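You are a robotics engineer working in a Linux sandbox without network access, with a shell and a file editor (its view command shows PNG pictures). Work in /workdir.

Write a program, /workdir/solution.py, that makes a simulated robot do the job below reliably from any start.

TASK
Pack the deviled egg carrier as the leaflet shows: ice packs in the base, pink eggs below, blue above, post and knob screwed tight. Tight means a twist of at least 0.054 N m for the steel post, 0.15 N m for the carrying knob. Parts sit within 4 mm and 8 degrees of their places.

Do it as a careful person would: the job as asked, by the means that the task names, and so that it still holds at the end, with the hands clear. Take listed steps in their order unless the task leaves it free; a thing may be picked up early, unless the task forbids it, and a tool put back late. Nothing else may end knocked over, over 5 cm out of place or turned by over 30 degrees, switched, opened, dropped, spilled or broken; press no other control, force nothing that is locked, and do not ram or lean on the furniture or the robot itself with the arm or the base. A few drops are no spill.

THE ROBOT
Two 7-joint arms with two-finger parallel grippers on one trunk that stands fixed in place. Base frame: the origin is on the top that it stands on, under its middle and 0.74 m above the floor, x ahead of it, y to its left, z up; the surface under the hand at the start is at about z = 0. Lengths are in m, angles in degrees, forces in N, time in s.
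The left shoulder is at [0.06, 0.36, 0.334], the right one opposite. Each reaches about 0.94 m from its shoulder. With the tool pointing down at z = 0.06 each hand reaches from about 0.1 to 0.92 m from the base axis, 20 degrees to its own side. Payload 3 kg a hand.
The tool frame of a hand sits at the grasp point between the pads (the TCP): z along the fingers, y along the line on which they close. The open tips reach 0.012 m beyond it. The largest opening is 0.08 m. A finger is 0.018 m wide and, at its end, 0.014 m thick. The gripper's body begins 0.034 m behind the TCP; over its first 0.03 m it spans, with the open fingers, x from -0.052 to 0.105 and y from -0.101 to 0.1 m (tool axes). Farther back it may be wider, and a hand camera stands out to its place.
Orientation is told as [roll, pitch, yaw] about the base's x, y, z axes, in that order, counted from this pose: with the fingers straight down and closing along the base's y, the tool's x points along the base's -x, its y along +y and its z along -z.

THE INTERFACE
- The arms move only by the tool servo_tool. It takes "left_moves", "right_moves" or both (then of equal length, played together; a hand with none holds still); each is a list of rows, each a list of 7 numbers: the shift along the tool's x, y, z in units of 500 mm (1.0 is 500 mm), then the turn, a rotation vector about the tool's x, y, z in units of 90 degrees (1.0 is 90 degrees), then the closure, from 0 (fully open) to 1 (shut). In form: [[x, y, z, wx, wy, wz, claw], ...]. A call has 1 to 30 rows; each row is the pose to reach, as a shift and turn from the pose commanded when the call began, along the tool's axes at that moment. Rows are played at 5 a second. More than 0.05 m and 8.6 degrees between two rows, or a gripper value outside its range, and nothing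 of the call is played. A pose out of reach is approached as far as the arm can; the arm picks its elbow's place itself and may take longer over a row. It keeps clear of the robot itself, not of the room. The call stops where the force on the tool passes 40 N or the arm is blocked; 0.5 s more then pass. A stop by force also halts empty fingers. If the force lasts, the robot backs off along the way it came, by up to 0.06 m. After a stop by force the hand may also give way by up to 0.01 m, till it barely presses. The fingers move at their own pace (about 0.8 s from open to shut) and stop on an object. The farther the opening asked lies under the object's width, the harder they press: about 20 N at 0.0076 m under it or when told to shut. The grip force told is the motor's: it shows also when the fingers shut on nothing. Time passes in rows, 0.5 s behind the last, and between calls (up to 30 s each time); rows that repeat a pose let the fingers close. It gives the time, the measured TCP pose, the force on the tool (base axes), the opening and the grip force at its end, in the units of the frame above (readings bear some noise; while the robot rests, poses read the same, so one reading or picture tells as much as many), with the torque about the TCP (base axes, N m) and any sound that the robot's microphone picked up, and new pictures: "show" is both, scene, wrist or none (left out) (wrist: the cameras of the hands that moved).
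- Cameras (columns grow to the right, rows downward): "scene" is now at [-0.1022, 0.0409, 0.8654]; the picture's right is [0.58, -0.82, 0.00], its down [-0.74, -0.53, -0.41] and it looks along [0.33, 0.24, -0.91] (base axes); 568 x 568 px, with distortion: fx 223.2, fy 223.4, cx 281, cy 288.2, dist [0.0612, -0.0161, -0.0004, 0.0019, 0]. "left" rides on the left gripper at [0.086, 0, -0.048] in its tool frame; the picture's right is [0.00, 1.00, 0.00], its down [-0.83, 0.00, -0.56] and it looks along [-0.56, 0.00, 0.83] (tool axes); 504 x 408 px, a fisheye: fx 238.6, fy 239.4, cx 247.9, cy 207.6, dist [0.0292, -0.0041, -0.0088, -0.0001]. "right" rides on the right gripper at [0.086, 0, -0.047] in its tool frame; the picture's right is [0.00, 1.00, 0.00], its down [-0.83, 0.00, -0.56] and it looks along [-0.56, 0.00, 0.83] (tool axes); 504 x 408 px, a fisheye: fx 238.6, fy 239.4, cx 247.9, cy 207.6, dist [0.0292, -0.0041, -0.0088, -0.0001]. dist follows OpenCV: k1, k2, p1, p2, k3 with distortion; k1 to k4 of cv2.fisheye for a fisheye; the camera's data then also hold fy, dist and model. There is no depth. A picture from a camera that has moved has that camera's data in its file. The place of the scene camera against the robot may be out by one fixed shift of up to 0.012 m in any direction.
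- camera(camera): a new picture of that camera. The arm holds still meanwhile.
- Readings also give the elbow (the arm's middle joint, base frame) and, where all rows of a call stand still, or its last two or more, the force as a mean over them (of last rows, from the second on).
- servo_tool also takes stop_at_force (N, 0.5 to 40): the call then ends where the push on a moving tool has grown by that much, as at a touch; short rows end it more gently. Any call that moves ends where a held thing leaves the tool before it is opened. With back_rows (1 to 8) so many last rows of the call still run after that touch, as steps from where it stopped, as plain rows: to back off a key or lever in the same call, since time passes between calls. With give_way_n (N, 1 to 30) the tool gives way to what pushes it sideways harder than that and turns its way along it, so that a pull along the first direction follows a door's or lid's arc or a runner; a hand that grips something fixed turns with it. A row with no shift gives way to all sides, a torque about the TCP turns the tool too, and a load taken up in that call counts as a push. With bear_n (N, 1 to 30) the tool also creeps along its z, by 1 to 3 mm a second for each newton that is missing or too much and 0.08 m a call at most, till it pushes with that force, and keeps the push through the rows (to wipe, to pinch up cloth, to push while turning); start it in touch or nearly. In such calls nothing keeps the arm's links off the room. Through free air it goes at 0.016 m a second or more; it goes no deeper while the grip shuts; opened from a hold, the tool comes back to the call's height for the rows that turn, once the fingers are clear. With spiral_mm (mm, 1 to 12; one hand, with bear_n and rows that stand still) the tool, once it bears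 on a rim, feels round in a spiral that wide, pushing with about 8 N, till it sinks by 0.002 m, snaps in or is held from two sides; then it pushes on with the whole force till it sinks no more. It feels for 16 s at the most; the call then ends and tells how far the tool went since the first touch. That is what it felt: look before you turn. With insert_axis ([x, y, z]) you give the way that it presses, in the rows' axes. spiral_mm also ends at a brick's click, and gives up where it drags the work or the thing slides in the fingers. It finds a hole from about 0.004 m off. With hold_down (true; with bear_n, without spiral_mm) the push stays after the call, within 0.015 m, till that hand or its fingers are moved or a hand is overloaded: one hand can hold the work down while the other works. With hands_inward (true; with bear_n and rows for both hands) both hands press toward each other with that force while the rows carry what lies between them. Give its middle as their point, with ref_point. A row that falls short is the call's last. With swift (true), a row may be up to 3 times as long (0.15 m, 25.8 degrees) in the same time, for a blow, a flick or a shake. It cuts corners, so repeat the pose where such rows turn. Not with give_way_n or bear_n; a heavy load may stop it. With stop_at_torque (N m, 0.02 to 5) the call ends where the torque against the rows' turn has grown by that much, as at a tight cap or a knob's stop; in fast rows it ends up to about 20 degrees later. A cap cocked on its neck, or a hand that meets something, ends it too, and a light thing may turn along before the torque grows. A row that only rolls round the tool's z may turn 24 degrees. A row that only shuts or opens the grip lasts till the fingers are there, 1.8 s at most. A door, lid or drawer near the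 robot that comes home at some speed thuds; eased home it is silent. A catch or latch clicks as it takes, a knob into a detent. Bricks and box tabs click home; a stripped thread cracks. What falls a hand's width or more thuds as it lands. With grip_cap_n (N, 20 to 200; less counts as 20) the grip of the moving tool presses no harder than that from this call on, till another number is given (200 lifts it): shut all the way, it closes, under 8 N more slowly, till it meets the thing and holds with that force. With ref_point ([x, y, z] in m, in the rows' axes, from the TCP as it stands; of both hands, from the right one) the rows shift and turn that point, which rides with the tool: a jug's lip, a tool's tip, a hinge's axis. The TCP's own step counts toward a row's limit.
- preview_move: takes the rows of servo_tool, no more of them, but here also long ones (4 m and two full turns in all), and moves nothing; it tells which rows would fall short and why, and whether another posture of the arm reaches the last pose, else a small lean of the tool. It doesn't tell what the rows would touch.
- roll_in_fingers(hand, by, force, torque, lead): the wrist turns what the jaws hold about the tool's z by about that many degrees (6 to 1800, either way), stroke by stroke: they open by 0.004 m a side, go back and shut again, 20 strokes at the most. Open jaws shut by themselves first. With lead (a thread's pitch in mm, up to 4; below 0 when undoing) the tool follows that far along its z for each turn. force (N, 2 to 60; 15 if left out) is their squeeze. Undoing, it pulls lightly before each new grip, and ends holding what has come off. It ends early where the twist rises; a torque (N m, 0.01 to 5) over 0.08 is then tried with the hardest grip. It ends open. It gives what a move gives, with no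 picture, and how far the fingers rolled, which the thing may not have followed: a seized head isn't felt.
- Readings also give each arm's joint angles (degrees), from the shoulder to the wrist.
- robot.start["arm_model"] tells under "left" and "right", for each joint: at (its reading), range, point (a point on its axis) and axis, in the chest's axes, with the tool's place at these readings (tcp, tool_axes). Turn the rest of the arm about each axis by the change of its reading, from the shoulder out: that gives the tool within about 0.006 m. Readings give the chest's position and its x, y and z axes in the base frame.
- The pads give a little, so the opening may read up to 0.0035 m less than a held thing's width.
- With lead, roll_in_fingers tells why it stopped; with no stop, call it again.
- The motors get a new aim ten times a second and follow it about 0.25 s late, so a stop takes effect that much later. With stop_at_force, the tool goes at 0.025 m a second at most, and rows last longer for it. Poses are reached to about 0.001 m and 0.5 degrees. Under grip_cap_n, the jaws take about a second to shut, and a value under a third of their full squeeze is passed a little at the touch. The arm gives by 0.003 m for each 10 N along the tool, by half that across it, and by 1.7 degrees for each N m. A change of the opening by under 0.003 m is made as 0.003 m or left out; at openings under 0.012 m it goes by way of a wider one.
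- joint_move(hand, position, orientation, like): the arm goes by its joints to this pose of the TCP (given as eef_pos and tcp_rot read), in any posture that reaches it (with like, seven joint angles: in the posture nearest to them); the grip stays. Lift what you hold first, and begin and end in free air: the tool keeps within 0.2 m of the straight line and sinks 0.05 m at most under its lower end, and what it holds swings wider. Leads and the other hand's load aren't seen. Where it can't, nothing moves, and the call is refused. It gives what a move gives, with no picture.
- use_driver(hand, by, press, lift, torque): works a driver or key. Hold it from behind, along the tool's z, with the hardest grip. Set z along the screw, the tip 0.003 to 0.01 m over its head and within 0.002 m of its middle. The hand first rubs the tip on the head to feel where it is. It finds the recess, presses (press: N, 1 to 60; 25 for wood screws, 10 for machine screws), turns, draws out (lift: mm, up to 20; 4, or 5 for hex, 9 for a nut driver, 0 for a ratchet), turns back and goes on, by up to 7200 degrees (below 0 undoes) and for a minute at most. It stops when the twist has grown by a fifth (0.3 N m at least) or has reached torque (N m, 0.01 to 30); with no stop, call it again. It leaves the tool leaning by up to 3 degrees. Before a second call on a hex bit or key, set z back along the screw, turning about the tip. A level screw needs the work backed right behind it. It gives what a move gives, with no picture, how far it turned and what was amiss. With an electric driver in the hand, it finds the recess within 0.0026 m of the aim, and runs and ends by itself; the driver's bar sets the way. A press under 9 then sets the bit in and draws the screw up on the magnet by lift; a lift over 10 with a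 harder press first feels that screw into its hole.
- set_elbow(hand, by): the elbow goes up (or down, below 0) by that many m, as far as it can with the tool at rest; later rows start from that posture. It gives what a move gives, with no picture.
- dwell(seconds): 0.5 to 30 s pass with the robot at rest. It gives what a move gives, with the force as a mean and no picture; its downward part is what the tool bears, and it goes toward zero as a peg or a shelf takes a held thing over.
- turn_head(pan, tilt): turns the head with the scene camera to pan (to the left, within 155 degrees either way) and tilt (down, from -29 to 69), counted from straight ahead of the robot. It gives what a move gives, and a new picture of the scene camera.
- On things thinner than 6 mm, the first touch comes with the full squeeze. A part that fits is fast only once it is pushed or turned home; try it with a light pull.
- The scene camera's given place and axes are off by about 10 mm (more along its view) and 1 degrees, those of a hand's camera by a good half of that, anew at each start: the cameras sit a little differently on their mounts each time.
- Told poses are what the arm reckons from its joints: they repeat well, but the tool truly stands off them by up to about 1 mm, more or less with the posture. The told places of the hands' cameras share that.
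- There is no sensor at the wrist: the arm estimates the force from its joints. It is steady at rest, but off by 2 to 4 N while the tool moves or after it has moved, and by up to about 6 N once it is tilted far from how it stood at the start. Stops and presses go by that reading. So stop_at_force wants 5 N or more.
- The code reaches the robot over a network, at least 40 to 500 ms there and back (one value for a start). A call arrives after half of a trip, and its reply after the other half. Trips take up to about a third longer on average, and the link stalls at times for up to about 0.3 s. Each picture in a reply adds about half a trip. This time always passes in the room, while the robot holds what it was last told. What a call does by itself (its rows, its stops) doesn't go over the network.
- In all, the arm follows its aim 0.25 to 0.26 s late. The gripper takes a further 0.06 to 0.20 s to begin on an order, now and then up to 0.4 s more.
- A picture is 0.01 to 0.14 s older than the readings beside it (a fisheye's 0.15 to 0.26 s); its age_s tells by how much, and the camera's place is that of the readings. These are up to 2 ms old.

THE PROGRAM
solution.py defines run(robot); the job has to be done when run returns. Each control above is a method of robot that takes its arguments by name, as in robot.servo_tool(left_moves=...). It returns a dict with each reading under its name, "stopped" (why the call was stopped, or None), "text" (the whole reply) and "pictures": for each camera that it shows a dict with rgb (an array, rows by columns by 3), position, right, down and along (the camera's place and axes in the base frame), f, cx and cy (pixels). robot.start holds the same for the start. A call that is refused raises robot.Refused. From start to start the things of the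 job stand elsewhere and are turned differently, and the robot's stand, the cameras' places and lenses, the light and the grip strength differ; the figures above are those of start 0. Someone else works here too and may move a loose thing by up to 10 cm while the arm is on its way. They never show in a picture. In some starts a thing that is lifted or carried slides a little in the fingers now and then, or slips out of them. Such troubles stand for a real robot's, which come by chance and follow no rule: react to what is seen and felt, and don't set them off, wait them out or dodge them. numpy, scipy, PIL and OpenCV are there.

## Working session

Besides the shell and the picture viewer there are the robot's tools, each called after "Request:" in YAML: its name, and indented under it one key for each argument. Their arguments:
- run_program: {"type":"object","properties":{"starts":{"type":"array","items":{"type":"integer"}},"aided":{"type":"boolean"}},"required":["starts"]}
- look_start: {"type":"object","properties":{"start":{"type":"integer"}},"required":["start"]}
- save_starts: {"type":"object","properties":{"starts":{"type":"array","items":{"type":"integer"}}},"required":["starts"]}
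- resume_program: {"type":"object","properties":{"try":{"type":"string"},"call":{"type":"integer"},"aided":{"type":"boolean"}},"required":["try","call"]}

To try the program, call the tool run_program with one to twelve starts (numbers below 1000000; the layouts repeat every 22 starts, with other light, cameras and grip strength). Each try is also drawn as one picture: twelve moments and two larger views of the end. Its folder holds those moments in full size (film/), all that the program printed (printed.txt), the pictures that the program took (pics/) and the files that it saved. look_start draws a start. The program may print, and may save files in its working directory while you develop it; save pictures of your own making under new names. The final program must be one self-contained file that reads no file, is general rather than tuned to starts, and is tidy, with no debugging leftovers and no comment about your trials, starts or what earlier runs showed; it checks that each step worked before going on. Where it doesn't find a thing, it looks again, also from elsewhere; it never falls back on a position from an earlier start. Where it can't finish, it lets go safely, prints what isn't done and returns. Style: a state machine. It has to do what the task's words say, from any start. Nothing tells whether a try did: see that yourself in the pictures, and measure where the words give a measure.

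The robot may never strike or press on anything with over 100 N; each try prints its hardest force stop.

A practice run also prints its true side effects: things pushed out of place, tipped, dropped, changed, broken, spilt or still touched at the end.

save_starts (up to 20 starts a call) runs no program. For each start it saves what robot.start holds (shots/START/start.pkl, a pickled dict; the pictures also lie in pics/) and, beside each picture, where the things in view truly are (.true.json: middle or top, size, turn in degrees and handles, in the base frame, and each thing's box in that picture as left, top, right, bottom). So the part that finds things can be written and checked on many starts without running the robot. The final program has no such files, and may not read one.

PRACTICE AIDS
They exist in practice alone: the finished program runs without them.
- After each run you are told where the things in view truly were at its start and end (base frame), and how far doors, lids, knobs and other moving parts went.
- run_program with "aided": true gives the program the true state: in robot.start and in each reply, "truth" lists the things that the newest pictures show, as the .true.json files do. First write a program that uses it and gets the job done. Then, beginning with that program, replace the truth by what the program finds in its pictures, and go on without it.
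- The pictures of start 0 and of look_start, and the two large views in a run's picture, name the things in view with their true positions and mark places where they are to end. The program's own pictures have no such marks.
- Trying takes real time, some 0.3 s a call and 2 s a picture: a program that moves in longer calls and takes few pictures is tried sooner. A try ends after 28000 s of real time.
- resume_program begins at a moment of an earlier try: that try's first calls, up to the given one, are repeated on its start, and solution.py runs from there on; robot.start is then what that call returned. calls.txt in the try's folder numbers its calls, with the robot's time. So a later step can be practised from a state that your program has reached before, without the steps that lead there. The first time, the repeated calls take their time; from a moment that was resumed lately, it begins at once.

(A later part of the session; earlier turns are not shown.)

```bash
cd /workdir && cat src/h_plan.py
```

```text
# ---------------------------------------------------------------------------------------------------------------------
# Planning: which hand takes a thing how, and by way of which spot
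# ---------------------------------------------------------------------------------------------------------------------

HOVER = .075
AWKWARD = 4.5
SMALL_PARTS = (PACK, TRAY, PINK, BLUE, KNOB)


@dataclass(frozen=True, eq=False)
class Grip:
    tool: np.ndarray  # the tool's pose in the thing's frame
    width: float
    cost: float


@dataclass(frozen=True, eq=False)
class Handling:
    grips: list
    play: float            # how much wider than the thing the fingers open to take it
    release: float         # how much wider they open to let it go
    rise: float = .04      # the straight lift that takes it clear


def grips(height, yaws, leans, width, along=0., cost=0.):
    return [Grip(pose(along, 0, height, yaw) @ DOWN @ pose(pitch=lean), width, cost + (lean / 40) ** 2 + (lean < 0) / 2)
            for yaw in yaws for lean in leans]


def egg_grips(yaw):
    width = np.hypot(.0537 * np.sin(np.radians(yaw)), .041 * np.cos(np.radians(yaw)))
    cost = (abs(wrapped(yaw, 90)) / 20) ** 1.5 + .7 * abs(np.sin(np.radians(yaw)))
    return [grip for height, extra in ((.02, 0), (.023, .6))
            for grip in grips(height, [yaw], (0, 15, 30, 45, 55, -15), width, cost=cost + extra)]


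def pack_grips(along, roll):
    """Grips beside the middle, where a finger clears the base's boss. A rolled hand keeps off a leaflet's stand."""
    rolled = pose(z=.017, roll=roll) @ pose(z=-.017)
    return [Grip(rolled @ grip.tool, grip.width, grip.cost + (roll / 12) ** 2)
            for grip in grips(.022, (0, 180), (0, 15, -15), .0293, along)]


ALL_ROUND = range(0, 360, 15)
# The hubs of trays and cover are eight-sided: held by two flats, they cannot creep round in the fingers.
CORNERS = np.arange(0, 360, 45)
FLATS = CORNERS + 22.5
EGG_HANDLING = Handling([grip for yaw in ALL_ROUND for grip in egg_grips(yaw)], .013, .007)
HANDLING = {
    BASE: Handling(grips(.025, (80, 90, 100, 260, 270, 280), (0, 10, 20, -10), .024), .012, .011, .045),
    PACK: Handling([grip for along in (-.026, .026) for roll in (0, 10, -10, 14, -14) for grip in pack_grips(along, roll)],
                   .012, .005),
    TRAY: Handling(grips(.04, FLATS, (0, 12, 24, -12), .02) + grips(.04, CORNERS, (0, 12, 24), .0215, cost=2), .02, .012),
    PINK: EGG_HANDLING,
    BLUE: EGG_HANDLING,
    POST: Handling(grips(.099, ALL_ROUND, (0, 15, 30, 45, -15), .0113), .022, .018, .05),
    COVER: Handling(grips(.1065, FLATS, (0,), .0313) + grips(.1085, FLATS, (12, -12), .0313, cost=1)
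                    + grips(.1065, CORNERS, (0,), .0338, cost=4), .02, .016),
    KNOB: Handling(grips(.025, ALL_ROUND, (0, 12, 24, -12), .0367), .018, .014),
}


@dataclass(frozen=True, eq=False)
class Goal:
    frames: list           # poses, all as good, at which a thing may be let go
    rise: float = .04      # from how far above it is lowered
    inside: tuple = ()     # things into which the fingers reach
    square: tuple = ()     # the tool's axes that have to be square to the thing's upright


@dataclass(frozen=True, eq=False)
class Landing:
    """A tool pose at a thing, with the postures before and after: drawn back empty, and raised with the load."""
    tool: np.ndarray
    hover: np.ndarray
    raised: np.ndarray
    cost: float


@dataclass(frozen=True, eq=False)
class Plan:
    hand: str
    thing: Thing
    grip: Grip
    goal: Goal
    take: Landing
    put: Landing
    cost: float


def load_balls(kind, in_tool):
    """Small balls spread through a held thing, in the tool's frame."""
    points = []
    for half_x, half_y, top, corner in kind.tiers:
        steps = [np.linspace(-half, half, 2 * int(half / .03) + 3) for half in (half_x - .003, half_y - .003)]
        grid = np.array(list(itertools.product(*steps, np.linspace(.004, top - .003, int(top / .04) + 2))))
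        points.append(grid[plan_distance(grid, np.array([0, 0, 0, half_x, half_y, corner]))[0] < 0])
    points = carried(in_tool, np.vstack(points))
    return np.column_stack([points, np.full(len(points), .0035)])


def like_turns(kind):
    """Turns that leave a kind of thing as it was."""
    return [SAME, HALF_TURN] if kind.turns else [pose(yaw=yaw) for yaw in ALL_ROUND[::2]]


def carrier_box(frame, grown=0.):
    """The room that the carrier takes while it is packed."""
    return box(frame, .079 + grown, .071 + grown, .105, .004 + grown)


def unease(hand, places):
    """How far places on the table lie outside the ring in which an arm works well with the tool upright."""
    reach = np.linalg.norm(np.asarray(places)[..., :2] - SHOULDER[hand][:2], axis=-1)
    return (.36 - reach).clip(0) + (reach - .68).clip(0)


def landings(space, tool, rise, estimate):
    """A few unlike ways for the arm to land at a tool pose."""
    found, options = [], space.free_postures(tool)
    least = strain(postures(space.hand, tool)).min()
    for _ in range(8):
        if not len(options) or len(found) > 2:
            break
        joints, unlike = options[0], 10
        ends = [nearest_posture(space.hand, end, joints, 45) for end in (tool @ pose(z=-HOVER), shifted(tool, (0, 0, rise)))]
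        if all(end is not None for end in ends):
            gap = space.arm_gap(link_frames(space.hand, [joints, *ends])).min()
            if gap > 0:
                found.append(Landing(tool, *ends, estimate + strain([joints, *ends]).max() - least + max(0., 1 - gap / .02)))
                unlike = 60
        options = options[np.abs(options - joints).max(1) > unlike]
    return found


@dataclass(eq=False)
class Take:
    """One way to take a thing up. The arm's postures are only worked out once they are wanted."""
    space: Space
    grip: Grip
    tool: np.ndarray
    rise: float
    estimate: float

    @cached_property
    def landings(self):
        return landings(self.space, self.tool, self.rise, self.estimate)


def easiest(takes):
    """The way to take a thing that costs least once the arm's postures are worked out, and that cost."""
    best = None, np.inf
    for take in takes:
        if take.estimate < best[1] - .2:
            best = min([best] + [(take, landing.cost) for landing in take.landings], key=lambda each: each[1])
    return best


class Planner:
    def __init__(self, table, parked):
        self.table, self.parked = table, parked
        self.shunned = []  # hands and tool poses at which something went wrong

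    def space(self, hand, without=(), extra=(), **options):
        return Space(hand, self.table.walls, [*self.table.boxes(without), *extra], self.parked[OTHER[hand]], **options)

    def loaded_space(self, hand, thing, in_tool, opening):
        return self.space(hand, self.riders(thing), opening=opening, load=load_balls(thing.kind, in_tool),
                          load_up=in_tool[:3, 2])

    def riders(self, thing):
        return self.table.stack if thing in self.table.stack else [thing]

    def estimates(self, space, tools, openings, rise):
        """For tool poses, a lower bound of the cost of landing there: infinite where hand or reach forbid it."""
        tracks = np.stack([tools @ pose(z=-back) for back in (0, .02, .045, HOVER)]
                          + [shifted(tools, (0, 0, rise * share)) for share in (.4, 1)], 1)
        shapes = np.array([hand_shape(opening) for opening in openings])[:, None]
        costs = np.full(len(tools), np.inf)
        for i in np.flatnonzero(space.tool_gap(tracks[:, :1], shapes)[:, 0] > 0):
            options = postures(space.hand, tools[i])
            if len(options) and (gap := space.tool_gap(tracks[i], shapes[i]).min()) > 0:
                setbacks = sum(hand == space.hand and apart(tool, tools[i]) < .02 and turn_between(tool, tools[i]) < 25
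                               for hand, tool in self.shunned)
                to_trunk = ball_gap(placed_balls(tracks[i], shapes[i]), TRUNK_BALLS).min()
                costs[i] = (strain(options).min() + 2 * max(0., 1 - gap / .007) ** 2
                            + 20 * max(0., 1 - to_trunk / .03) ** 2 + 2 * setbacks ** 2)
        return costs

    def takes(self, thing, extra=(), without=()):
        """The ways to take a thing up, the likeliest first."""
        handling, found = HANDLING[thing.kind], []
        tools = np.array([thing.frame @ grip.tool for grip in handling.grips])
        openings = [grip.width + handling.play for grip in handling.grips]
        for hand in HANDS:
            space = self.space(hand, [*self.riders(thing), *without], extra)
            costs = self.estimates(space, tools, openings, handling.rise)
            found += [Take(space, grip, tool, handling.rise, cost + grip.cost)
                      for cost, grip, tool in zip(costs, handling.grips, tools) if cost < np.inf]
        return sorted(found, key=lambda take: take.estimate)

    def direct(self, thing, goal, takes, joints=None, limit=np.inf):
        """The cheapest plan to bring a thing to a goal in one grip. Given the arms' joints, the routes are checked.

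        The search works out a take, then a tool pose at the goal, then the routes, always where the cost is least.
        """
        spaces = {hand: self.space(hand, [*self.riders(thing), *goal.inside]) for hand in HANDS}
        order, routes = itertools.count(), 0
        queue = [(take.estimate, next(order), take) for take in takes
                 if all(abs(take.grip.tool[2, axis]) < .01 for axis in goal.square)]
        while queue and queue[0][0] < limit and routes < 6 and next(order) < 2500:
            item = heapq.heappop(queue)[2]
            if isinstance(item, Plan):
                if joints is None or self.has_routes(item, joints[item.hand]):
                    return item
                routes += 1
            elif isinstance(item, Take):
                tools = np.array(goal.frames) @ item.grip.tool
                openings = [item.grip.width + HANDLING[thing.kind].release] * len(tools)
                costs = self.estimates(spaces[item.space.hand], tools, openings, goal.rise) if item.landings else ()
                for cost, tool in sorted(zip(costs, tools), key=lambda each: each[0])[:4]:
                    heapq.heappush(queue, (item.landings[0].cost + cost, next(order), (item, tool, cost)))
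            else:
                take, tool, cost = item
                for up, down in itertools.product(take.landings, landings(spaces[take.space.hand], tool, goal.rise, cost)):
                    change = np.abs(up.raised - down.raised)
                    if change[:6].max() < 130:
                        plan = Plan(take.space.hand, thing, take.grip, goal, up, down, up.cost + down.cost + change.max() / 300)
                        heapq.heappush(queue, (plan.cost, next(order), plan))
        return None

    def has_routes(self, plan, joints):
        empty = self.space(plan.hand, opening=plan.grip.width + HANDLING[plan.thing.kind].play)
        loaded = self.loaded_space(plan.hand, plan.thing, np.linalg.inv(plan.grip.tool), plan.grip.width)
        return bool(loaded.route(plan.take.raised, plan.put.raised) and empty.route(joints, plan.take.hover))

    def free_spots(self, thing, hands, kept_free):
        """Poses on the bare table where a thing has room, within easy reach of some hands; the best first."""
        boxes = np.array(ROBOT_FEET + self.table.boxes([thing]) + list(kept_free))
        places = table_grid(np.arange(.1, self.table.walls[0] - .12, .015), np.arange(-.3, self.table.walls[1] - .08, .015))
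        places, spots = places.reshape(-1, 3), []
        for yaw in (0, 45, 90, 135) if thing.kind.turns else (0,):
            underside = load_balls(thing.kind, pose(yaw=yaw))
            underside = underside[underside[:, 2] == underside[:, 2].min()]
            gaps = box_gap(np.pad(places, ((0, 0), (0, 1)))[:, None] + underside, boxes)
            costs = 15 * sum(unease(hand, places) for hand in hands) - 25 * gaps + np.linalg.norm(places - thing.frame[:3, 3], axis=1)
            costs[gaps < .01] = np.inf
            for _ in range(6):
                best = np.argmin(costs)
                if costs[best] < np.inf:
                    spots.append((costs[best], pose(*places[best], yaw)))
                    costs[np.linalg.norm(places - places[best], axis=1) < .05] = np.inf
        return [frame for _, frame in sorted(spots, key=lambda spot: spot[0])]

    def by_way_of_spot(self, thing, goal, takes, joints, kept_free, limit=np.inf):
        """The plan that sets a thing down on a spot from which it gets to its goal well, or None."""
        take = easiest(takes)[0]
        if not take or thing.kind in (BASE, POST):
            return None
        hands = {take.space.hand, min(HANDS, key=lambda hand: unease(hand, goal.frames[0][:3, 3]))}
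        best, lying, found = None, thing.frame, 0
        for spot in self.free_spots(thing, hands, kept_free)[:16]:
            first = self.direct(thing, Goal([spot @ turn for turn in like_turns(thing.kind)]), takes, joints, limit - 1)
            if first:
                thing.frame = spot
                second = self.direct(thing, goal, self.takes(thing), limit=limit - first.cost)
                thing.frame = lying
                if second:
                    best, limit, found = first, first.cost + second.cost, found + 1
            if found > 1:
                break
        return best

    def setting_aside(self, thing, place, joints, kept_free=()):
        """The plan that takes a thing to a spot from which it can later be brought to the carrier's place, or None."""
        above = Goal([shifted(place, (0, 0, .11))])
        return self.by_way_of_spot(thing, above, self.takes(thing), joints, [carrier_box(place, .05), *kept_free])

    def unblocking(self, thing, joints, limit):
        """The plan that sets aside a small part which keeps the hands from taking a thing more cheaply, or None."""
        small = [other for other in self.table.loose if other.kind in SMALL_PARTS and other is not thing]
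        take, cost = easiest(self.takes(thing, without=small))
        if cost >= limit:
            return None
        lane = box(level(take.tool @ pose(z=-.1)), .17, .13, .1)
        opening = take.grip.width + HANDLING[thing.kind].play
        for blocker in small:
            space = self.space(take.space.hand, [thing] + [other for other in small if other is not blocker])
            estimate = self.estimates(space, take.tool[None], [opening], take.rise)[0]
            if estimate == np.inf or not landings(space, take.tool, take.rise, estimate):
                plan = self.setting_aside(blocker, self.table.base.frame, joints, [lane])
                if plan:
                    return plan
        return None

    def upright_over(self, thing, height, opening):
        """The hand and the landing that set the tool upright at some height in a packed part, with room to turn it."""
        yaws = FLATS if thing.kind is TRAY else ALL_ROUND
        tools, found = np.array([thing.frame @ pose(z=height, yaw=yaw) @ DOWN for yaw in yaws]), []
        for hand in HANDS:
            space = self.space(hand, [thing, self.table.base])
            for tool, cost in zip(tools, self.estimates(space, tools, [opening] * len(tools), HOVER)):
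                for landing in landings(space, tool, HOVER, cost) if cost < np.inf else ():
                    off_middle = abs(landing.hover[6] - (JOINT_LOW[6] + JOINT_HIGH[6]) / 2)
                    found.append((landing.cost + off_middle / 60 + 30 * unease(hand, tool[:3, 3]), hand, landing))
        if not found:
            raise Trouble(f'no hand gets at the {thing.kind.name} from above')
        return min(found, key=lambda each: each[0])[1:]

    def toward(self, things, goal, joints):
        """The next move that brings one of some like things to a goal or nearer to it, or None."""
        takes = {thing: self.takes(thing) for thing in things}
        at_hand = sorted((thing for thing in things if takes[thing]), key=lambda thing: takes[thing][0].estimate)
        best, kept_free = None, [carrier_box(self.table.base.frame, .03)]
        for thing in at_hand:
            best = self.direct(thing, goal, takes[thing], joints, best.cost - .5 if best else np.inf) or best
        for thing in at_hand if not best or best.cost > AWKWARD else ():
            first = self.by_way_of_spot(thing, goal, takes[thing], joints, kept_free, best.cost if best else np.inf)
            if first:
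                best = first
                break
        for thing in things if not best or best.take.cost > AWKWARD else ():
            first = self.unblocking(thing, joints, best.take.cost - 1.5 if best else np.inf)
            if first:
                return first
        return best
```

```bash
cd /workdir && cat src/j_work.py
```

```text
# ---------------------------------------------------------------------------------------------------------------------
# Going about, looking and handling
# ---------------------------------------------------------------------------------------------------------------------

PARKING = {'left': (.42, .33, .6), 'right': (.42, -.5, .6)}
# The survey's views: x, share of the way across an arm's strip of the table, turn, lean and distance of the camera.
SURVEY = ((.2, 1, 0, 32, .4), (.42, 1, -70, 15, .36), (.36, .5, -150, 15, .4),
          (.2, 0, -60, 30, .38), (.42, 0, 70, 15, .36), (.5, .5, 0, 0, .36))
# Changes to a view that is out of reach, the least first: x, y, turn, lean, distance.
VIEW_CHANGES = np.array(sorted(itertools.product((0, .05, .1), (0, -.05, -.1), (0, 25, -25, 50, -50), (0, -12, 12), (0, .05)),
                               key=lambda change: np.abs(change) @ (20, 20, 1 / 25, 1 / 12, 20)))
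EGG_SQUEEZES = (.003, .003, .004, .005)
SEATED = .0018
IN_HAND = np.array([.003, .0015, .003, .005, .06, .04])
TIPS = [pose(pitch=pitch) for pitch in (0, 4, -4)]
ROUND_ABOUT = [radius * np.array([np.cos(turn), np.sin(turn), 0]) for radius, phase in ((.0011, 0), (.0022, 30))
               for turn in np.radians(np.array([0, 180, 60, 240, 120, 300]) + phase)]


@dataclass(frozen=True)
class Sway:
    """How a part that has caught on an edge is moved about till it drops."""
    sizes: tuple   # along its length, across it, and turned
    cycles: tuple  # how often each of these goes to and fro in one round
    force: float


SWAYS = {PACK: Sway((.0022, .0012, 0), (1, 4, 0), 7), TRAY: Sway((.002, .002, 1.5), (3, 4, 2), 3),
         COVER: Sway((.0004, .0004, 2.5), (4, 5, 1), 3)}


class Worker:
    """The skills that the steps of the job are made of."""

    def __init__(self, robot):
        self.rig = Rig(robot)
        self.table = self.planner = None
        self.parked = {}
        self.plan = self.taken_at = None  # the move at hand, and where its thing was gripped while that is held
        self.rounds = 0

    # Going about -----------------------------------------------------------------------------------------------------

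    def free_space(self, hand, blanket=False):
        """The room for an empty hand. Under a blanket, all of the table counts as taken."""
        walls = self.table.walls
        boxes = [box(pose(.45, .3), .35, 1.2, .14), box(pose(walls[0] - .1, .3), .1, 1.2, .14, slope=STAND_SLOPE)]
        return Space(hand, walls, self.table.boxes() + (boxes if blanket or not self.table.stack else []),
                     self.rig.joints(OTHER[hand]), self.rig.opening(hand))

    def loaded_space(self):
        plan = self.plan
        return self.planner.loaded_space(plan.hand, plan.thing, np.linalg.inv(plan.grip.tool), plan.grip.width)

    def travel(self, hand, joints, space):
        if np.abs(self.rig.joints(hand) - joints).max() < 2:
            return
        way = space.route(self.rig.joints(hand), joints, tries=500)
        if way is None:
            raise Setback(f'the {hand} arm finds no free way')
        for stop in way:
            self.rig.swing(hand, stop)

    def park(self, hand):
        if np.abs(self.rig.joints(hand) - self.parked[hand]).max() > 8:
            self.travel(hand, self.parked[hand], self.free_space(hand))

    def reach(self, hand, joints, opening):
        self.park(OTHER[hand])
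        if abs(self.rig.opening(hand) - opening) > .002:
            self.rig.set_opening(hand, opening)
        self.travel(hand, joints, self.free_space(hand))

    # Looking ---------------------------------------------------------------------------------------------------------

    def view_from(self, space, target, heading, lean, distance, changes=VIEW_CHANGES):
        """A view of a point from about that side, in a list; or none if the arm does not get there."""
        rig, hand = self.rig, space.hand
        for dx, dy, more_turn, more_lean, farther in changes:
            tool = rig.aim(hand, target + (dx, dy, 0), heading + more_turn, lean + more_lean, distance + farther)
            options = space.free_postures(tool, .01) if space.tool_gap(tool[None])[0] > .01 else []
            options = [joints for joints in options if strain(joints) < 1.6]
            if options:
                with contextlib.suppress(Setback):
                    self.travel(hand, min(options, key=lambda each: strain(each) + np.abs(each - rig.joints(hand)).max() / 200), space)
                    return [rig.look(hand)]
        return []

    def look_round(self):
        """Views of the whole table from above. Each round takes them from other sides."""
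        views, (shift, swerve) = [], ((0, 0), (-.05, 60), (.05, -60))[self.rounds % 3]
        self.rounds += 1
        for hand, near, far, side in (('left', .2, self.table.walls[1] - .22, 1), ('right', .1, -.24, -1)):
            self.park(OTHER[hand])
            space = self.free_space(hand, blanket=True)
            for x, share, turn, lean, distance in SURVEY:
                target = np.array([x + shift, near + share * (far - near), 0])
                heading = np.degrees(np.arctan2(*(target - SHOULDER[hand])[1::-1])) + side * turn + swerve
                views += self.view_from(space, target, heading, lean, distance)
        return views

    def circle(self, hand, frame, lean=-18, distance=.3, count=2):
        """Close views of a box-like thing from beyond its corners, opposite ones first."""
        self.park(OTHER[hand])
        if self.rig.opening(hand) < .06:
            self.rig.set_opening(hand, .07)
        space, views = self.free_space(hand), []
        facing = yaw_of(self.rig.tool(hand) @ DOWN)
        heading = facing + wrapped(yaw_of(frame) + 45 - facing, 90)
        changes = VIEW_CHANGES[~VIEW_CHANGES[:, :2].any(1)] * (1, 1, .4, .6, 1)
        for turn in (0, 180, 90, 270):
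            if len(views) < count:
                views += self.view_from(space, frame[:3, 3] + (0, 0, .03), heading + turn, lean, distance, changes)
        return views

    def look_for(self, thing, views, doubt=FLAT, turns=(SAME,)):
        """Takes note of where some views show a thing, and gives the change from where it was thought to be."""
        frame = sighted(thing, views, self.table, doubt, turns=turns)
        if frame is None:
            raise Trouble(f'the {thing.kind.name} is not where it was')
        return self.table.note(thing, frame)

    def in_hand(self, view):
        """The held thing's pose in the tool's frame, or None if a view does not show it there.

        The grip tells that pose better than the camera does, least of all a height, so only a clear slip counts.
        """
        plan, tool, kind = self.plan, self.rig.tool(self.plan.hand), self.plan.thing.kind
        gripped = tool @ np.linalg.inv(plan.grip.tool)
        self.table.note(plan.thing, gripped)
        pivot = pose(*plan.grip.tool[:3, 3], yaw_of(plan.grip.tool @ pose(yaw=90)) - 90)
        doubt = IN_HAND * (1, 1, 1, 1, 1, 1 if kind.turns else .001)
        turns = TIPS if kind in (TRAY, COVER) else [SAME]
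        held = sighted(plan.thing, [view], self.table, doubt, pivot, turns)
        if held is not None and abs((np.linalg.inv(gripped @ pivot) @ held @ pivot)[2, 3]) < .005:
            held = sighted(plan.thing, [view], self.table, doubt * (1, 1, .1, 1, 1, 1), pivot, turns)
        if held is None:
            return None
        slipped = np.linalg.norm(((held - gripped) @ pivot)[:3, 3]) > .003 or turn_between(held, gripped) > 3.2
        return np.linalg.inv(tool) @ (held if slipped and kind is not POST else gripped)

    # Handling --------------------------------------------------------------------------------------------------------

    def feel_to(self, hand, tool):
        """Moves the tool to a pose or till it touches something, and gives how far it stayed from that pose.

        The arm's own friction can pass for a touch, so a stop only counts once a further try gets no nearer.
        """
        left = np.linalg.norm((self.rig.tool(hand) - tool)[:3, 3])
        for attempt in range(4):
            near = between(tool, self.rig.tool(hand), [min(1., .006 / max(left, 1e-6))])[0]
            stopped = self.rig.slide(hand, [near, tool], step=(.015, .0021), stop_at_force=TOUCH)
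            left, before = np.linalg.norm((self.rig.tool(hand) - tool)[:3, 3]), left
            if not stopped or left < .002 or (attempt and left > before - .001):
                break
        return left

    def approach(self, hand, tool):
        self.rig.glide(hand, tool @ pose(z=-.035))
        if self.feel_to(hand, tool) > .004:
            raise (Trouble if self.rig.state['stopped'] else Setback)('the fingers did not get down to the grip')

    def grip(self, hand, thing, width):
        """Closes the fingers: firmly on a hard thing, and on an egg only till they press lightly."""
        if thing.kind in EGGS:
            held = any(self.pinch(hand, width - squeeze) for squeeze in EGG_SQUEEZES)
        else:
            self.rig.set_opening(hand, 0.)
            held = abs(self.rig.opening(hand) - width) < .004
        if not held:
            raise Trouble(f'the fingers did not close on the {thing.kind.name}')

    def pinch(self, hand, opening):
        """Closes the fingers in one go from free air, since small steps overshoot. Tells if they press on something."""
        rig = self.rig
        if rig.opening(hand) < opening + .008:
            rig.set_opening(hand, opening + .013)
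        rig.set_opening(hand, opening)
        for _ in range(4):
            rig.call('dwell', seconds=.5)
            if rig.opening(hand) > opening - .003:
                break
        rig.asked[hand] = min(opening, rig.opening(hand) + .0005)
        return rig.opening(hand) < opening + .0008 and rig.pinching(hand)

    def check_hold(self):
        rig, plan = self.rig, self.plan
        if plan.thing.kind in EGGS:
            held = rig.pinching(plan.hand) or self.in_hand(rig.look(plan.hand)) is not None
        else:
            held = abs(rig.opening(plan.hand) - plan.grip.width) < .004
        if not held:
            self.taken_at = None
            raise Trouble(f'the {plan.thing.kind.name} has slipped out of the fingers')

    def lift(self, height):
        top = shifted(self.rig.tool(self.plan.hand), (0, 0, height))
        for _ in range(2):
            stopped = self.rig.slide(self.plan.hand, [top], step=.01)
            self.check_hold()
            if not stopped:
                return
        raise Trouble(f'the lift was stopped: {stopped}')

    def lower(self, tool, rise, slack):
        """Lowers the held thing till the tool is at a pose.

        A close-fitting thing that catches is tried round about, and then as if it had tipped in the fingers.
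        """
        rig, hand, thing = self.rig, self.plan.hand, self.plan.thing
        fitted = thing.kind not in (*EGGS, PACK)
        for tip in TIPS if fitted else [SAME]:
            here = rig.tool(hand)
            rig.slide(hand, [shifted(here, (0, 0, max(tool[2, 3] + rise - here[2, 3], 0))), shifted(tool @ tip, (0, 0, rise))])
            for offset in [np.zeros(3)] + ROUND_ABOUT * fitted:
                if offset.any():
                    above = shifted(rig.tool(hand), (0, 0, .004))
                    rig.slide(hand, [above, shifted(tool @ tip, offset + (0, 0, above[2, 3] - tool[2, 3]))])
                self.feel_to(hand, shifted(tool @ tip, offset - (0, 0, .003 * fitted)))
                if rig.tool(hand)[2, 3] - tool[2, 3] < slack:
                    return
                self.check_hold()
        raise Trouble(f'the {thing.kind.name} does not go down into its place')

    def slot_in(self, tool, frame, rise, slack):
        """Lowers an ice pack to a pose between its tight brackets, which then settle its place.

        Its long end goes down first and is pushed against its bracket; then the pack is levelled and its lower edge
        pushed against the inner brackets. The light base gives way to what is too much.
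        """
        length = frame[:3, 0] * -np.sign(self.plan.grip.tool[0, 3])
        inward = np.append(frame[:2, 2], 0) / np.hypot(*frame[:2, 2])
        end = frame[:3, 3] + PACK.tiers[0][0] * length
        dip = np.eye(4)
        dip[:3, :3] = Rotation.from_rotvec(np.cross((0, 0, 1), length) * np.radians(4)).as_matrix()
        dipped = shifted(dip @ shifted(tool, -end), end + (0, 0, .0012))
        self.lower(shifted(dipped, -.003 * length), rise, slack)
        way = [shifted(dipped, .0035 * length), shifted(tool, .0028 * length + (0, 0, .0008)),
               shifted(tool, .0028 * length + .0038 * inward + (0, 0, .0008))]
        self.rig.slide(self.plan.hand, [stop for stop in way for _ in range(3)], step=.002, stop_at_force=2 * TOUCH)

    def work_in(self, hand, kind, frame, height):
        """Bears down on a part at a pose and sways it ever more, till it drops. Tells if the tool came down to a height."""
        rig, middle, sway = self.rig, self.rig.tool(hand), SWAYS[kind]
        phases = np.linspace(0, 2 * np.pi, 28)[1:, None] * sway.cycles
        for scale in (1, 2, 3.2):
            middle[2, 3] = rig.tool(hand)[2, 3]
            pivot = pose(*middle[:3, 3], yaw_of(frame))
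            way = [pivot @ pose(x, y, 0, yaw) @ np.linalg.inv(pivot) @ middle
                   for x, y, yaw in scale * np.sin(phases) * sway.sizes]
            rig.slide(hand, way + [middle] * 2, bear_n=sway.force, insert_axis=(-middle[2, :3]).tolist())
            if rig.tool(hand)[2, 3] - height < SEATED:
                return True
        return False

    def turn(self, hand, degrees, **options):
        """Turns what the fingers hold clockwise about the tool's axis."""
        self.rig.slide(hand, [self.rig.tool(hand) @ pose(yaw=degrees)], **options)

    def let_go(self, hand, opening):
        self.rig.set_opening(hand, opening)
        self.taken_at = None
        tool = self.rig.tool(hand)
        self.rig.slide(hand, [tool @ pose(z=-.03)], step=.01)
        self.rig.glide(hand, tool @ pose(z=-HOVER))

    def put_back(self):
        """Sets the held thing down where it was taken."""
        rig, plan, tool = self.rig, self.plan, self.taken_at
        hand, handling = plan.hand, HANDLING[plan.thing.kind]
        self.check_hold()
        for landing in (plan.put, plan.take):
            here, clear = rig.tool(hand), tool_at(hand, landing.raised)
            if apart(here, clear) < .02 and here[2, 3] < clear[2, 3] - .005:
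                rig.slide(hand, [shifted(here, (0, 0, clear[2, 3] - here[2, 3]))], step=.01)
        self.travel(hand, plan.take.raised, self.loaded_space())
        self.lower(tool, handling.rise, .008)
        self.table.note(plan.thing, tool @ np.linalg.inv(plan.grip.tool))
        self.let_go(hand, plan.grip.width + handling.release)

    def draw_back(self):
        """Opens and raises a hand that is down among the things."""
        rig = self.rig
        for hand in HANDS:
            if self.free_space(hand).tool_gap(rig.tool(hand)[None])[0] < TRAVEL_MARGIN:
                rig.set_opening(hand, rig.opening(hand) + .01)
                rig.slide(hand, [rig.tool(hand) @ pose(z=-.04)], stop_at_force=2 * TOUCH)
```

```bash
cd /workdir && cat src/k_job.py; cat dev/rec.py
```

```text
# ---------------------------------------------------------------------------------------------------------------------
# The state machine
# ---------------------------------------------------------------------------------------------------------------------

TRIES = 7
MOVES = 24
FINGER_TIP = .012
THREAD_PITCH_MM = 1.25
SQUARE = 1.5
SKEWS = [pose(yaw=yaw) for yaw in (0, 7, -7, 14, -14)]


@dataclass(frozen=True)
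class Thread:
    turns: int    # full turns after which it must have come home
    stop: float   # the twist in N m at which the running-in ends
    extra: float  # the further turn that makes it tight


THREADS = {POST: Thread(8, .1, 30), KNOB: Thread(12, .2, 60)}


class Packer(Worker):
    """Each state is a method that returns the next state. Trouble in any of them leads to a recovery."""

    def __init__(self, robot):
        super().__init__(robot)
        self.step = None
        self.tuned = False
        self.failures = self.moves = 0  # since the job last got on

    def run(self):
        state = self.get_bearings
        while state:
            try:
                state = state()
            except Trouble as trouble:
                self.say(f'trouble in {state.__name__}: {trouble}')
                state = self.after_trouble(state, trouble)

    def after_trouble(self, state, trouble):
        self.failures += 1
        if state in (self.take, self.put):
            self.planner.shunned.append((self.plan.hand, (self.plan.take if state == self.take else self.plan.put).tool))
        if state == self.give_up:
            return None
        if self.failures >= TRIES or not self.planner:
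            return self.give_up
        return self.retry if isinstance(trouble, Setback) and self.tuned and self.failures % 2 else self.recover

    def say(self, words):
        print(f'{self.rig.state["time"]:5.0f} s  {words}')

    def got_on(self, words):
        self.say(words)
        self.failures = self.moves = 0
        self.planner.shunned.clear()

    def pack(self, thing, step):
        seat = nearest_seat(thing, step, self.table)
        skew = wrapped(yaw_of(thing.frame) - yaw_of(seat), 180) if len(self.table.stack) == UPPER_TRAY else 0
        thing.frame = seat @ pose(yaw=skew)
        self.table.loose.remove(thing)
        self.table.stack.append(thing)
        self.got_on(f'{step.name} is in place')

    # Finding ---------------------------------------------------------------------------------------------------------

    def get_bearings(self):
        """Finds the walls, before any arm moves."""
        rig = self.rig
        views = [rig.view_of(hand, rig.state['pictures'][hand]) for hand in HANDS]
        for pan in (None, 35, 0, 65):
            if pan is not None:
                views.append(rig.view_of('scene', rig.call('turn_head', pan=pan, tilt=60)['pictures']['scene']))
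            learn_wood(views)
            walls = find_walls(views)
            if walls is not None:
                break
        else:
            raise Trouble('the walls are not to be seen')
        self.table = Table(walls - .012)
        for hand in HANDS:
            self.parked[hand] = Space(hand, self.table.walls, []).free_postures(pose(*PARKING[hand]) @ DOWN, .01)[0]
        self.planner = Planner(self.table, self.parked)
        return self.survey

    def survey(self):
        """Looks over the table with both hand cameras, and again from other sides while a part is missing."""
        table, views = self.table, []
        for _ in range(2):
            views += self.look_round()
            if not self.tuned:
                self.tune(views)
            missing, step = take_stock(views, table), next_step(table)
            if step and step.kind in missing and BASE not in missing:
                missing = [] if find_astray(step.kind, views, table, free_seats(step, table)[0][2, 3]) else missing
            if not missing:
                break
            self.say('not found: ' + ', '.join(kind.name for kind in missing))
        if BASE in missing:
            raise Trouble('the base is not to be found')
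        return self.choose

    def tune(self, views):
        """Learns how the hand cameras sit: from the survey's views, then also from close ones of base and trays."""
        table = self.table
        calibrate(views, shared_details(views))
        learn_wood(views)
        walls = find_walls(views)
        table.walls = table.walls if walls is None else walls
        take_stock(views, table)
        if table.stack:
            things = [table.base, *table.lying(TRAY)]
            for hand in HANDS[::-1]:
                nearest = min(things, key=lambda thing: abs(np.hypot(*(thing.frame[:3, 3] - SHOULDER[hand])[:2]) - .45))
                views = views + self.circle(hand, nearest.frame, lean=0, distance=.22, count=3)
            calibrate(views, shared_details(views), things)
            self.tuned = True

    def choose(self):
        """Picks what is to be done next."""
        table, step = self.table, next_step(self.table)
        self.moves += 1
        if self.moves > MOVES:
            return self.give_up
        if table.stack[-1].kind in THREADS and not table.stack[-1].home:
            return self.screw
        if not step:
            return self.finish
        for thing in table.lying(step.kind):
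            if sits(thing, step, table, strict=self.failures < 2):
                self.pack(thing, step)
                return self.choose
        if step.kind is COVER and not table.stack[UPPER_TRAY].home:
            return self.square_up
        self.plan, self.step = next_move(self.planner, {hand: self.rig.joints(hand) for hand in HANDS})
        if self.plan is None:
            raise Trouble(f'no way is found to bring the {step.name} to its place')
        if self.step and step.kind is TRAY and any(thing.kind is PACK and not thing.home for thing in table.stack):
            return self.press
        return self.take

    # Moving a thing --------------------------------------------------------------------------------------------------

    def take(self):
        """Looks at the thing from close by, then grips and lifts it."""
        rig, table, plan = self.rig, self.table, self.plan
        hand, thing, handling = plan.hand, plan.thing, HANDLING[plan.thing.kind]
        self.reach(hand, plan.take.hover, plan.grip.width + handling.play)
        seen = min(table.lying(BLOCK), key=lambda block: apart(block.frame, thing.frame)) if thing.kind is POST else thing
        change = self.look_for(seen, [rig.look(hand)], FLAT if tilt_of(seen.frame) < 1 else FREE / 4)
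        if seen is not thing:
            table.note(thing, change @ thing.frame)
        tool = change @ plan.take.tool
        if apart(tool, plan.take.tool) > .006 or turn_between(tool, plan.take.tool) > 12:
            return self.choose
        self.approach(hand, tool)
        self.grip(hand, thing, plan.grip.width)
        self.taken_at = tool
        self.lift(self.step.rise if self.step and astray(thing, table) else handling.rise)
        return self.put

    def put(self):
        """Carries the thing to its goal, aims by one picture of both, lowers it and lets go."""
        rig, table, plan, step = self.rig, self.table, self.plan, self.step
        hand, thing, space = plan.hand, plan.thing, self.loaded_space()
        self.travel(hand, self.viewpoint(space), space)
        self.check_hold()
        view, planned = rig.look(hand), np.linalg.inv(plan.grip.tool)
        in_tool, aim = self.in_hand(view), plan.put.tool @ planned
        if step:
            aim = self.look_for_guide(view) @ aim
        self.travel(hand, plan.put.raised, space)
        tool = aim @ np.linalg.inv(planned if in_tool is None else in_tool)
        if not step:
            self.lower(tool, plan.goal.rise, .006)
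        elif step.kind is PACK:
            self.slot_in(tool, aim, step.rise, step.slack)
        else:
            self.lower(tool, step.rise, step.slack)
            self.settle(tool, aim)
        table.note(thing, aim)
        self.let_go(hand, plan.grip.width + HANDLING[thing.kind].release)
        if step:
            return self.check
        table.note(thing, level(aim, 0.))
        self.look_for(thing, [rig.look(hand)])
        self.say(f'{thing.kind.name} is set down elsewhere')
        return self.choose

    def settle(self, tool, frame):
        """Brings a lowered part to rest on its seat before it is let go."""
        hand, kind = self.plan.hand, self.step.kind
        if len(self.table.stack) == LOWER_TRAY:
            self.work_in(hand, TRAY, frame, tool[2, 3])
        elif kind is COVER and self.rig.tool(hand)[2, 3] - tool[2, 3] > SEATED:
            if not self.work_in(hand, COVER, frame, tool[2, 3] + .002):
                raise Trouble('the cover stays on the rim of the base')
        elif kind is KNOB:
            self.turn(hand, 90, bear_n=5)

    def viewpoint(self, space):
        """The posture from which the hand's camera sees the goal: over it, or drawn back if the load would hide it."""
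        plan = self.plan
        if self.step and plan.thing.kind in (TRAY, COVER):
            over = tool_at(plan.hand, plan.put.raised)
            for back, up in itertools.product((.11, .08, .05), (.02, .06)):
                tool = shifted(over, pose(yaw=yaw_of(over))[:3, :3] @ (-back, 0, up))
                joints = nearest_posture(plan.hand, tool, plan.put.raised)
                if joints is not None and space.gap(joints) > .01:
                    return joints
        return plan.put.raised

    def look_for_guide(self, view):
        """How the part that the held thing goes on has moved. A view past a broad load only half counts."""
        guide = self.table.stack[self.step.guide]
        was = guide.frame
        if self.step.kind is COVER and sighted(guide, [view], self.table) is None:
            return SAME
        self.look_for(guide, [view])
        if self.step.kind in (TRAY, COVER) and apart(was, guide.frame) < .004 and turn_between(was, guide.frame) < 2.5:
            self.table.note(guide, between(was, guide.frame, [.5])[0])
        return guide.frame @ np.linalg.inv(was)

    def check(self):
        """Looks whether the thing that was let go sits in its place: a broad or doubtful one from further sides too."""
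        table, step, thing, hand = self.table, self.step, self.plan.thing, self.plan.hand
        if thing.kind in (POST, COVER, KNOB):
            self.pack(thing, step)
            return self.choose
        views = [self.rig.look(hand)]
        if thing.kind is TRAY or not (self.look_at_seat(views) and sits(thing, step, table, strict=True)):
            if not self.look_at_seat(views + self.circle(hand, table.base.frame, *(5, .22) * (thing.kind in EGGS))):
                raise Trouble(f'the {step.name} is not seen in its place')
        if not sits(thing, step, table, strict=self.failures < 2):
            raise Setback(f'the {step.name} does not sit right')
        return self.choose

    def look_at_seat(self, views):
        """Takes note of how the thing that was let go lies on the carrier. Tells if it is seen."""
        table, step, thing = self.table, self.step, self.plan.thing
        thing.frame = nearest_seat(thing, step, table)
        thing.frame = self.look_for(table.stack[step.guide], views) @ thing.frame
        seen = sighted(thing, views, table, FREE / 4, turns=SKEWS if thing.kind is TRAY else [SAME])
        if seen is not None:
            thing.frame = seen
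        return seen is not None

    # Work on the carrier ---------------------------------------------------------------------------------------------

    def press(self):
        """Feels with shut fingers whether an ice pack is down between its brackets, and works it in."""
        pack = next(thing for thing in self.table.stack if thing.kind is PACK and not thing.home)
        hand, landing = self.planner.upright_over(pack, PACK.tiers[0][2] + FINGER_TIP, 0.)
        self.reach(hand, landing.hover, 0.)
        tool = self.look_for(self.table.base, [self.rig.look(hand)]) @ landing.tool
        self.rig.glide(hand, tool @ pose(z=-.025))
        self.feel_to(hand, tool @ pose(z=.002))
        down = self.rig.tool(hand)[2, 3] - tool[2, 3] < SEATED / 2
        pack.home = down or self.work_in(hand, PACK, pack.frame, tool[2, 3])
        self.let_go(hand, 0.)
        if not pack.home:
            raise Setback('an ice pack stays caught on an edge')
        return self.choose

    def square_up(self):
        """Looks how the upper tray lies over the base, and turns it square so that the cover goes over both."""
        table, tray, grip = self.table, self.table.stack[UPPER_TRAY], HANDLING[TRAY].grips[0]
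        opening = grip.width + HANDLING[TRAY].release
        hand, landing = self.planner.upright_over(tray, grip.tool[2, 3] + .004, opening)
        views = self.circle(hand, table.base.frame)
        change = self.look_for(table.base, views, turns=SKEWS[:3])
        seen = sighted(tray, views, table, turns=SKEWS)
        if seen is None:
            raise Trouble('the upper tray is not seen')
        table.note(tray, pose(*tray.frame[:3, 3], yaw_of(seen)), alone=True)
        skew = wrapped(yaw_of(seen) - yaw_of(table.base.frame), 180)
        tray.home = abs(skew) < SQUARE * (1 + self.moves / 6)
        if not tray.home:
            self.reach(hand, landing.hover, opening)
            self.approach(hand, change @ landing.tool)
            self.grip(hand, tray, grip.width)
            self.turn(hand, skew)
            self.let_go(hand, opening)
            table.note(tray, tray.frame @ pose(yaw=-skew), alone=True)
        return self.choose

    def screw(self):
        """Runs the post or the knob in till it stops at once when tried again, then turns it tight."""
        rig, table, thing = self.rig, self.table, self.table.stack[-1]
        thread, handling = THREADS[thing.kind], HANDLING[thing.kind]
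        grip = handling.grips[0]
        opening = grip.width + handling.play
        hand, landing = self.planner.upright_over(thing, grip.tool[2, 3] + .004, opening)
        self.reach(hand, landing.hover, opening)
        guide = table.stack[STEPS[len(table.stack) - 2].guide]
        tool = self.look_for(guide, [rig.look(hand)]) @ landing.tool
        self.approach(hand, tool)
        rig.set_opening(hand, 0.)
        if abs(rig.opening(hand) - grip.width) > .004:
            table.stack.remove(thing)
            raise Trouble(f'the {thing.kind.name} does not stand on its thread')
        turned = 0.
        while turned < 360 * thread.turns:
            reply = rig.call('roll_in_fingers', hand=hand, by=720, force=15, torque=thread.stop, lead=THREAD_PITCH_MM)
            turned += max(reply['fingers rolled'], 90)
            tool[:3, 3] = rig.tool(hand)[:3, 3]
            rig.set_opening(hand, opening)
            rig.swing(hand, nearest_posture(hand, tool, landing.hover, 180))
            if reply['stopped'] and reply['fingers rolled'] < 30:
                break
        else:
            raise Trouble(f'the {thing.kind.name} does not come home')
        self.grip(hand, thing, grip.width)
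        self.turn(hand, thread.extra, bear_n=8)
        self.let_go(hand, opening)
        thing.home = True
        self.got_on(f'{thing.kind.name} is tight')
        self.look_for(guide, [rig.look(hand)], turns=SKEWS)
        return self.choose

    # Ending ----------------------------------------------------------------------------------------------------------

    def finish(self):
        """Looks whether the knob has come down on the cover, and takes the hands away."""
        table, knob = self.table, self.table.stack[-1]
        views = self.circle(min(HANDS, key=lambda hand: self.rig.tool(hand)[2, 3]), table.base.frame)
        self.look_for(table.base, views, turns=SKEWS)
        seen = sighted(knob, views, table, FREE / 4)
        if seen is None or seen[2, 3] > knob.frame[2, 3] + TOLERANCE:
            knob.home = False
            raise Setback('the knob is not seen down on the cover')
        for hand in HANDS:
            self.park(hand)
        self.say('the carrier is packed')

    def retry(self):
        """Puts back what is held and draws the hands clear."""
        if self.taken_at is not None:
            self.put_back()
        self.draw_back()
        return self.choose

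    def recover(self):
        """The same, but then looks at the table afresh."""
        self.retry()
        for tray in self.table.stack[UPPER_TRAY:UPPER_TRAY + 1]:
            tray.home = False
        return self.survey

    def give_up(self):
        stack = self.table.stack if self.table else []
        undone = [f'tightening the {thing.kind.name}' for thing in stack if thing.kind in THREADS and not thing.home]
        self.say('not done: ' + ', '.join(undone + [step.name for step in STEPS[max(len(stack) - 1, 0):]]))
        if self.planner:
            self.retry()
            for hand in HANDS:
                self.park(hand)


def run(robot):
    Packer(robot).run()


class Recorder:
    """Development only: logs every call and reply, and every close fit."""
    def __init__(self, robot):
        import time
        self.r, self.start, self.Refused, self.log, self.t0, self.clock = robot, robot.start, robot.Refused, [('start', {}, robot.start)], time.time(), time.time
        self.fits, self.notes, self.marks = [], [], []
        if not all(h in (robot.start.get('pictures') or {}) for h in HANDS):
            pictures = {h: self.camera(camera=h)['pictures'][h] for h in HANDS}
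            self.start = dict(self.dwell(seconds=.5), pictures=pictures); self.log[0] = ('start', {}, self.start)
    def __getattr__(self, name):
        def call(**k):
            try:
                reply = getattr(self.r, name)(**k)
            except self.Refused as e:
                self.log.append((name, k, str(e))); self.notes.append((len(self.log) - 1, 'refused ' + str(e)[:150])); raise
            self.log.append((name, k, reply)); return reply
        return call
    def save(self, rig):
        import pickle, time
        cams = {n: (c.fix, c.wood) for n, c in rig.cameras.items()}
        pickle.dump(self.log, open('log.pkl', 'wb')); pickle.dump(dict(fits=self.fits, notes=self.notes, cams=cams, marks=self.marks), open('dev.pkl', 'wb'))
        open('notes.txt', 'w').write('\n'.join(f'{i:4d} {n}' for i, n in self.notes) + '\n')
        print('calls', len(self.log), 'real', round(self.clock() - self.t0), 'cpu', round(time.process_time()))


def snapshot(packer):
    t = packer.table; plain = lambda things: [dict(vars(x), kind=x.kind.name, frame=x.frame.tolist()) for x in things]
    return dict(walls=t.walls.tolist(), stands=np.array(t.stands).tolist(), clutter=np.array(t.clutter).tolist(), loose=plain(t.loose), stack=plain(t.stack),
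                parked={h: j.tolist() for h, j in packer.parked.items()}, cams={n: (c.fix.tolist(), None if c.wood is None else c.wood.tolist()) for n, c in packer.rig.cameras.items()})


def restore(packer, s):
    kinds = {k.name: k for k in (BASE, PACK, TRAY, PINK, BLUE, POST, COVER, KNOB, BLOCK, BOARD)}
    made = lambda things: [Thing(**{k: v for k, v in dict(x, kind=kinds[x['kind']], frame=np.array(x['frame'])).items() if k in Thing.__dataclass_fields__}) for x in things]
    t = packer.table = Table(np.array(s['walls'])); t.stands, t.clutter, t.loose, t.stack = s['stands'], s['clutter'], made(s['loose']), made(s['stack'])
    packer.tuned = True; packer.parked.update({h: np.array(j) for h, j in s['parked'].items()}); packer.planner = Planner(t, packer.parked)
    for n, (fix, wood) in s['cams'].items(): packer.rig.cameras[n].fix, packer.rig.cameras[n].wood = np.array(fix), None if wood is None else np.array(wood)


def run(robot):
    import sys, traceback
    rec = Recorder(robot); packer = Packer(rec); G = globals(); plain = G['sighted']; look = packer.rig.look
    def looked(name):
        view = look(name); view.index = len(rec.log) - 1; return view
    def logged(thing, views, table, *a, **k):
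        out = plain(thing, views, table, *a, **k)
        f = sys._getframe(1); f = f.f_back if f.f_code.co_name == 'look_for' else f
        rec.fits.append(dict(state=f.f_code.co_name, step=len(table.stack), held=packer.taken_at is not None and packer.plan.thing is thing, kind=thing.kind.name, guess=thing.frame.copy(), views=[getattr(v, 'index', None) for v in views], args=a, kw=k, out=out,
                             others=[(t.kind.name, t.frame.copy()) for t in table.things([thing])]))
        return out
    def say(words):
        rec.notes.append((len(rec.log) - 1, f'{packer.rig.state["time"]:5.0f} s  {words}'))
        if words.startswith(('trouble', 'not ', 'the carrier')): print(rec.notes[-1][1][:110])
    sat = G['sits']
    def sits_(thing, step, table, strict):
        out = sat(thing, step, table, strict); off = np.linalg.inv(nearest_seat(thing, step, table)) @ thing.frame
        if sys._getframe(1).f_code.co_name == 'check': say(f'   off by {(off[:3, 3] * 1000).round(1)} mm, turned {wrapped(yaw_of(off), 180):.1f}, tilted {tilt_of(off):.1f} {out}')
        return out
    G['sits'] = sits_
    chosen = G['next_move']
    def moved(planner, joints):
        p, step = chosen(planner, joints)
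        if p: say(f'PLAN {p.hand} {p.thing.kind.name} at {p.thing.frame[:3, 3].round(3)} lean {tilt_of(p.take.tool):.0f} width {p.grip.width:.3f} cost {p.cost:.1f} ' + ('' if step else f'to {p.put.tool[:2, 3].round(3)}'))
        return p, step
    choose = packer.choose
    def choose_():
        rec.marks.append((packer.rig.state['time'], snapshot(packer)))
        if len(packer.table.stack) >= G.get('STOP_AT', 99): return None
        return choose()
    choose_.__name__ = 'choose'
    packer.rig.look, G['sighted'], packer.say, G['next_move'], packer.choose = looked, logged, say, moved, choose_
    if 'RESUME' in G:
        restore(packer, G['RESUME']); packer.get_bearings = choose_
    try:
        G['probe'](packer) if 'probe' in G else packer.run()
    except Exception:
        rec.notes.append((len(rec.log) - 1, traceback.format_exc())); print(traceback.format_exc()[-600:])
    finally:
        rec.save(packer.rig)
```

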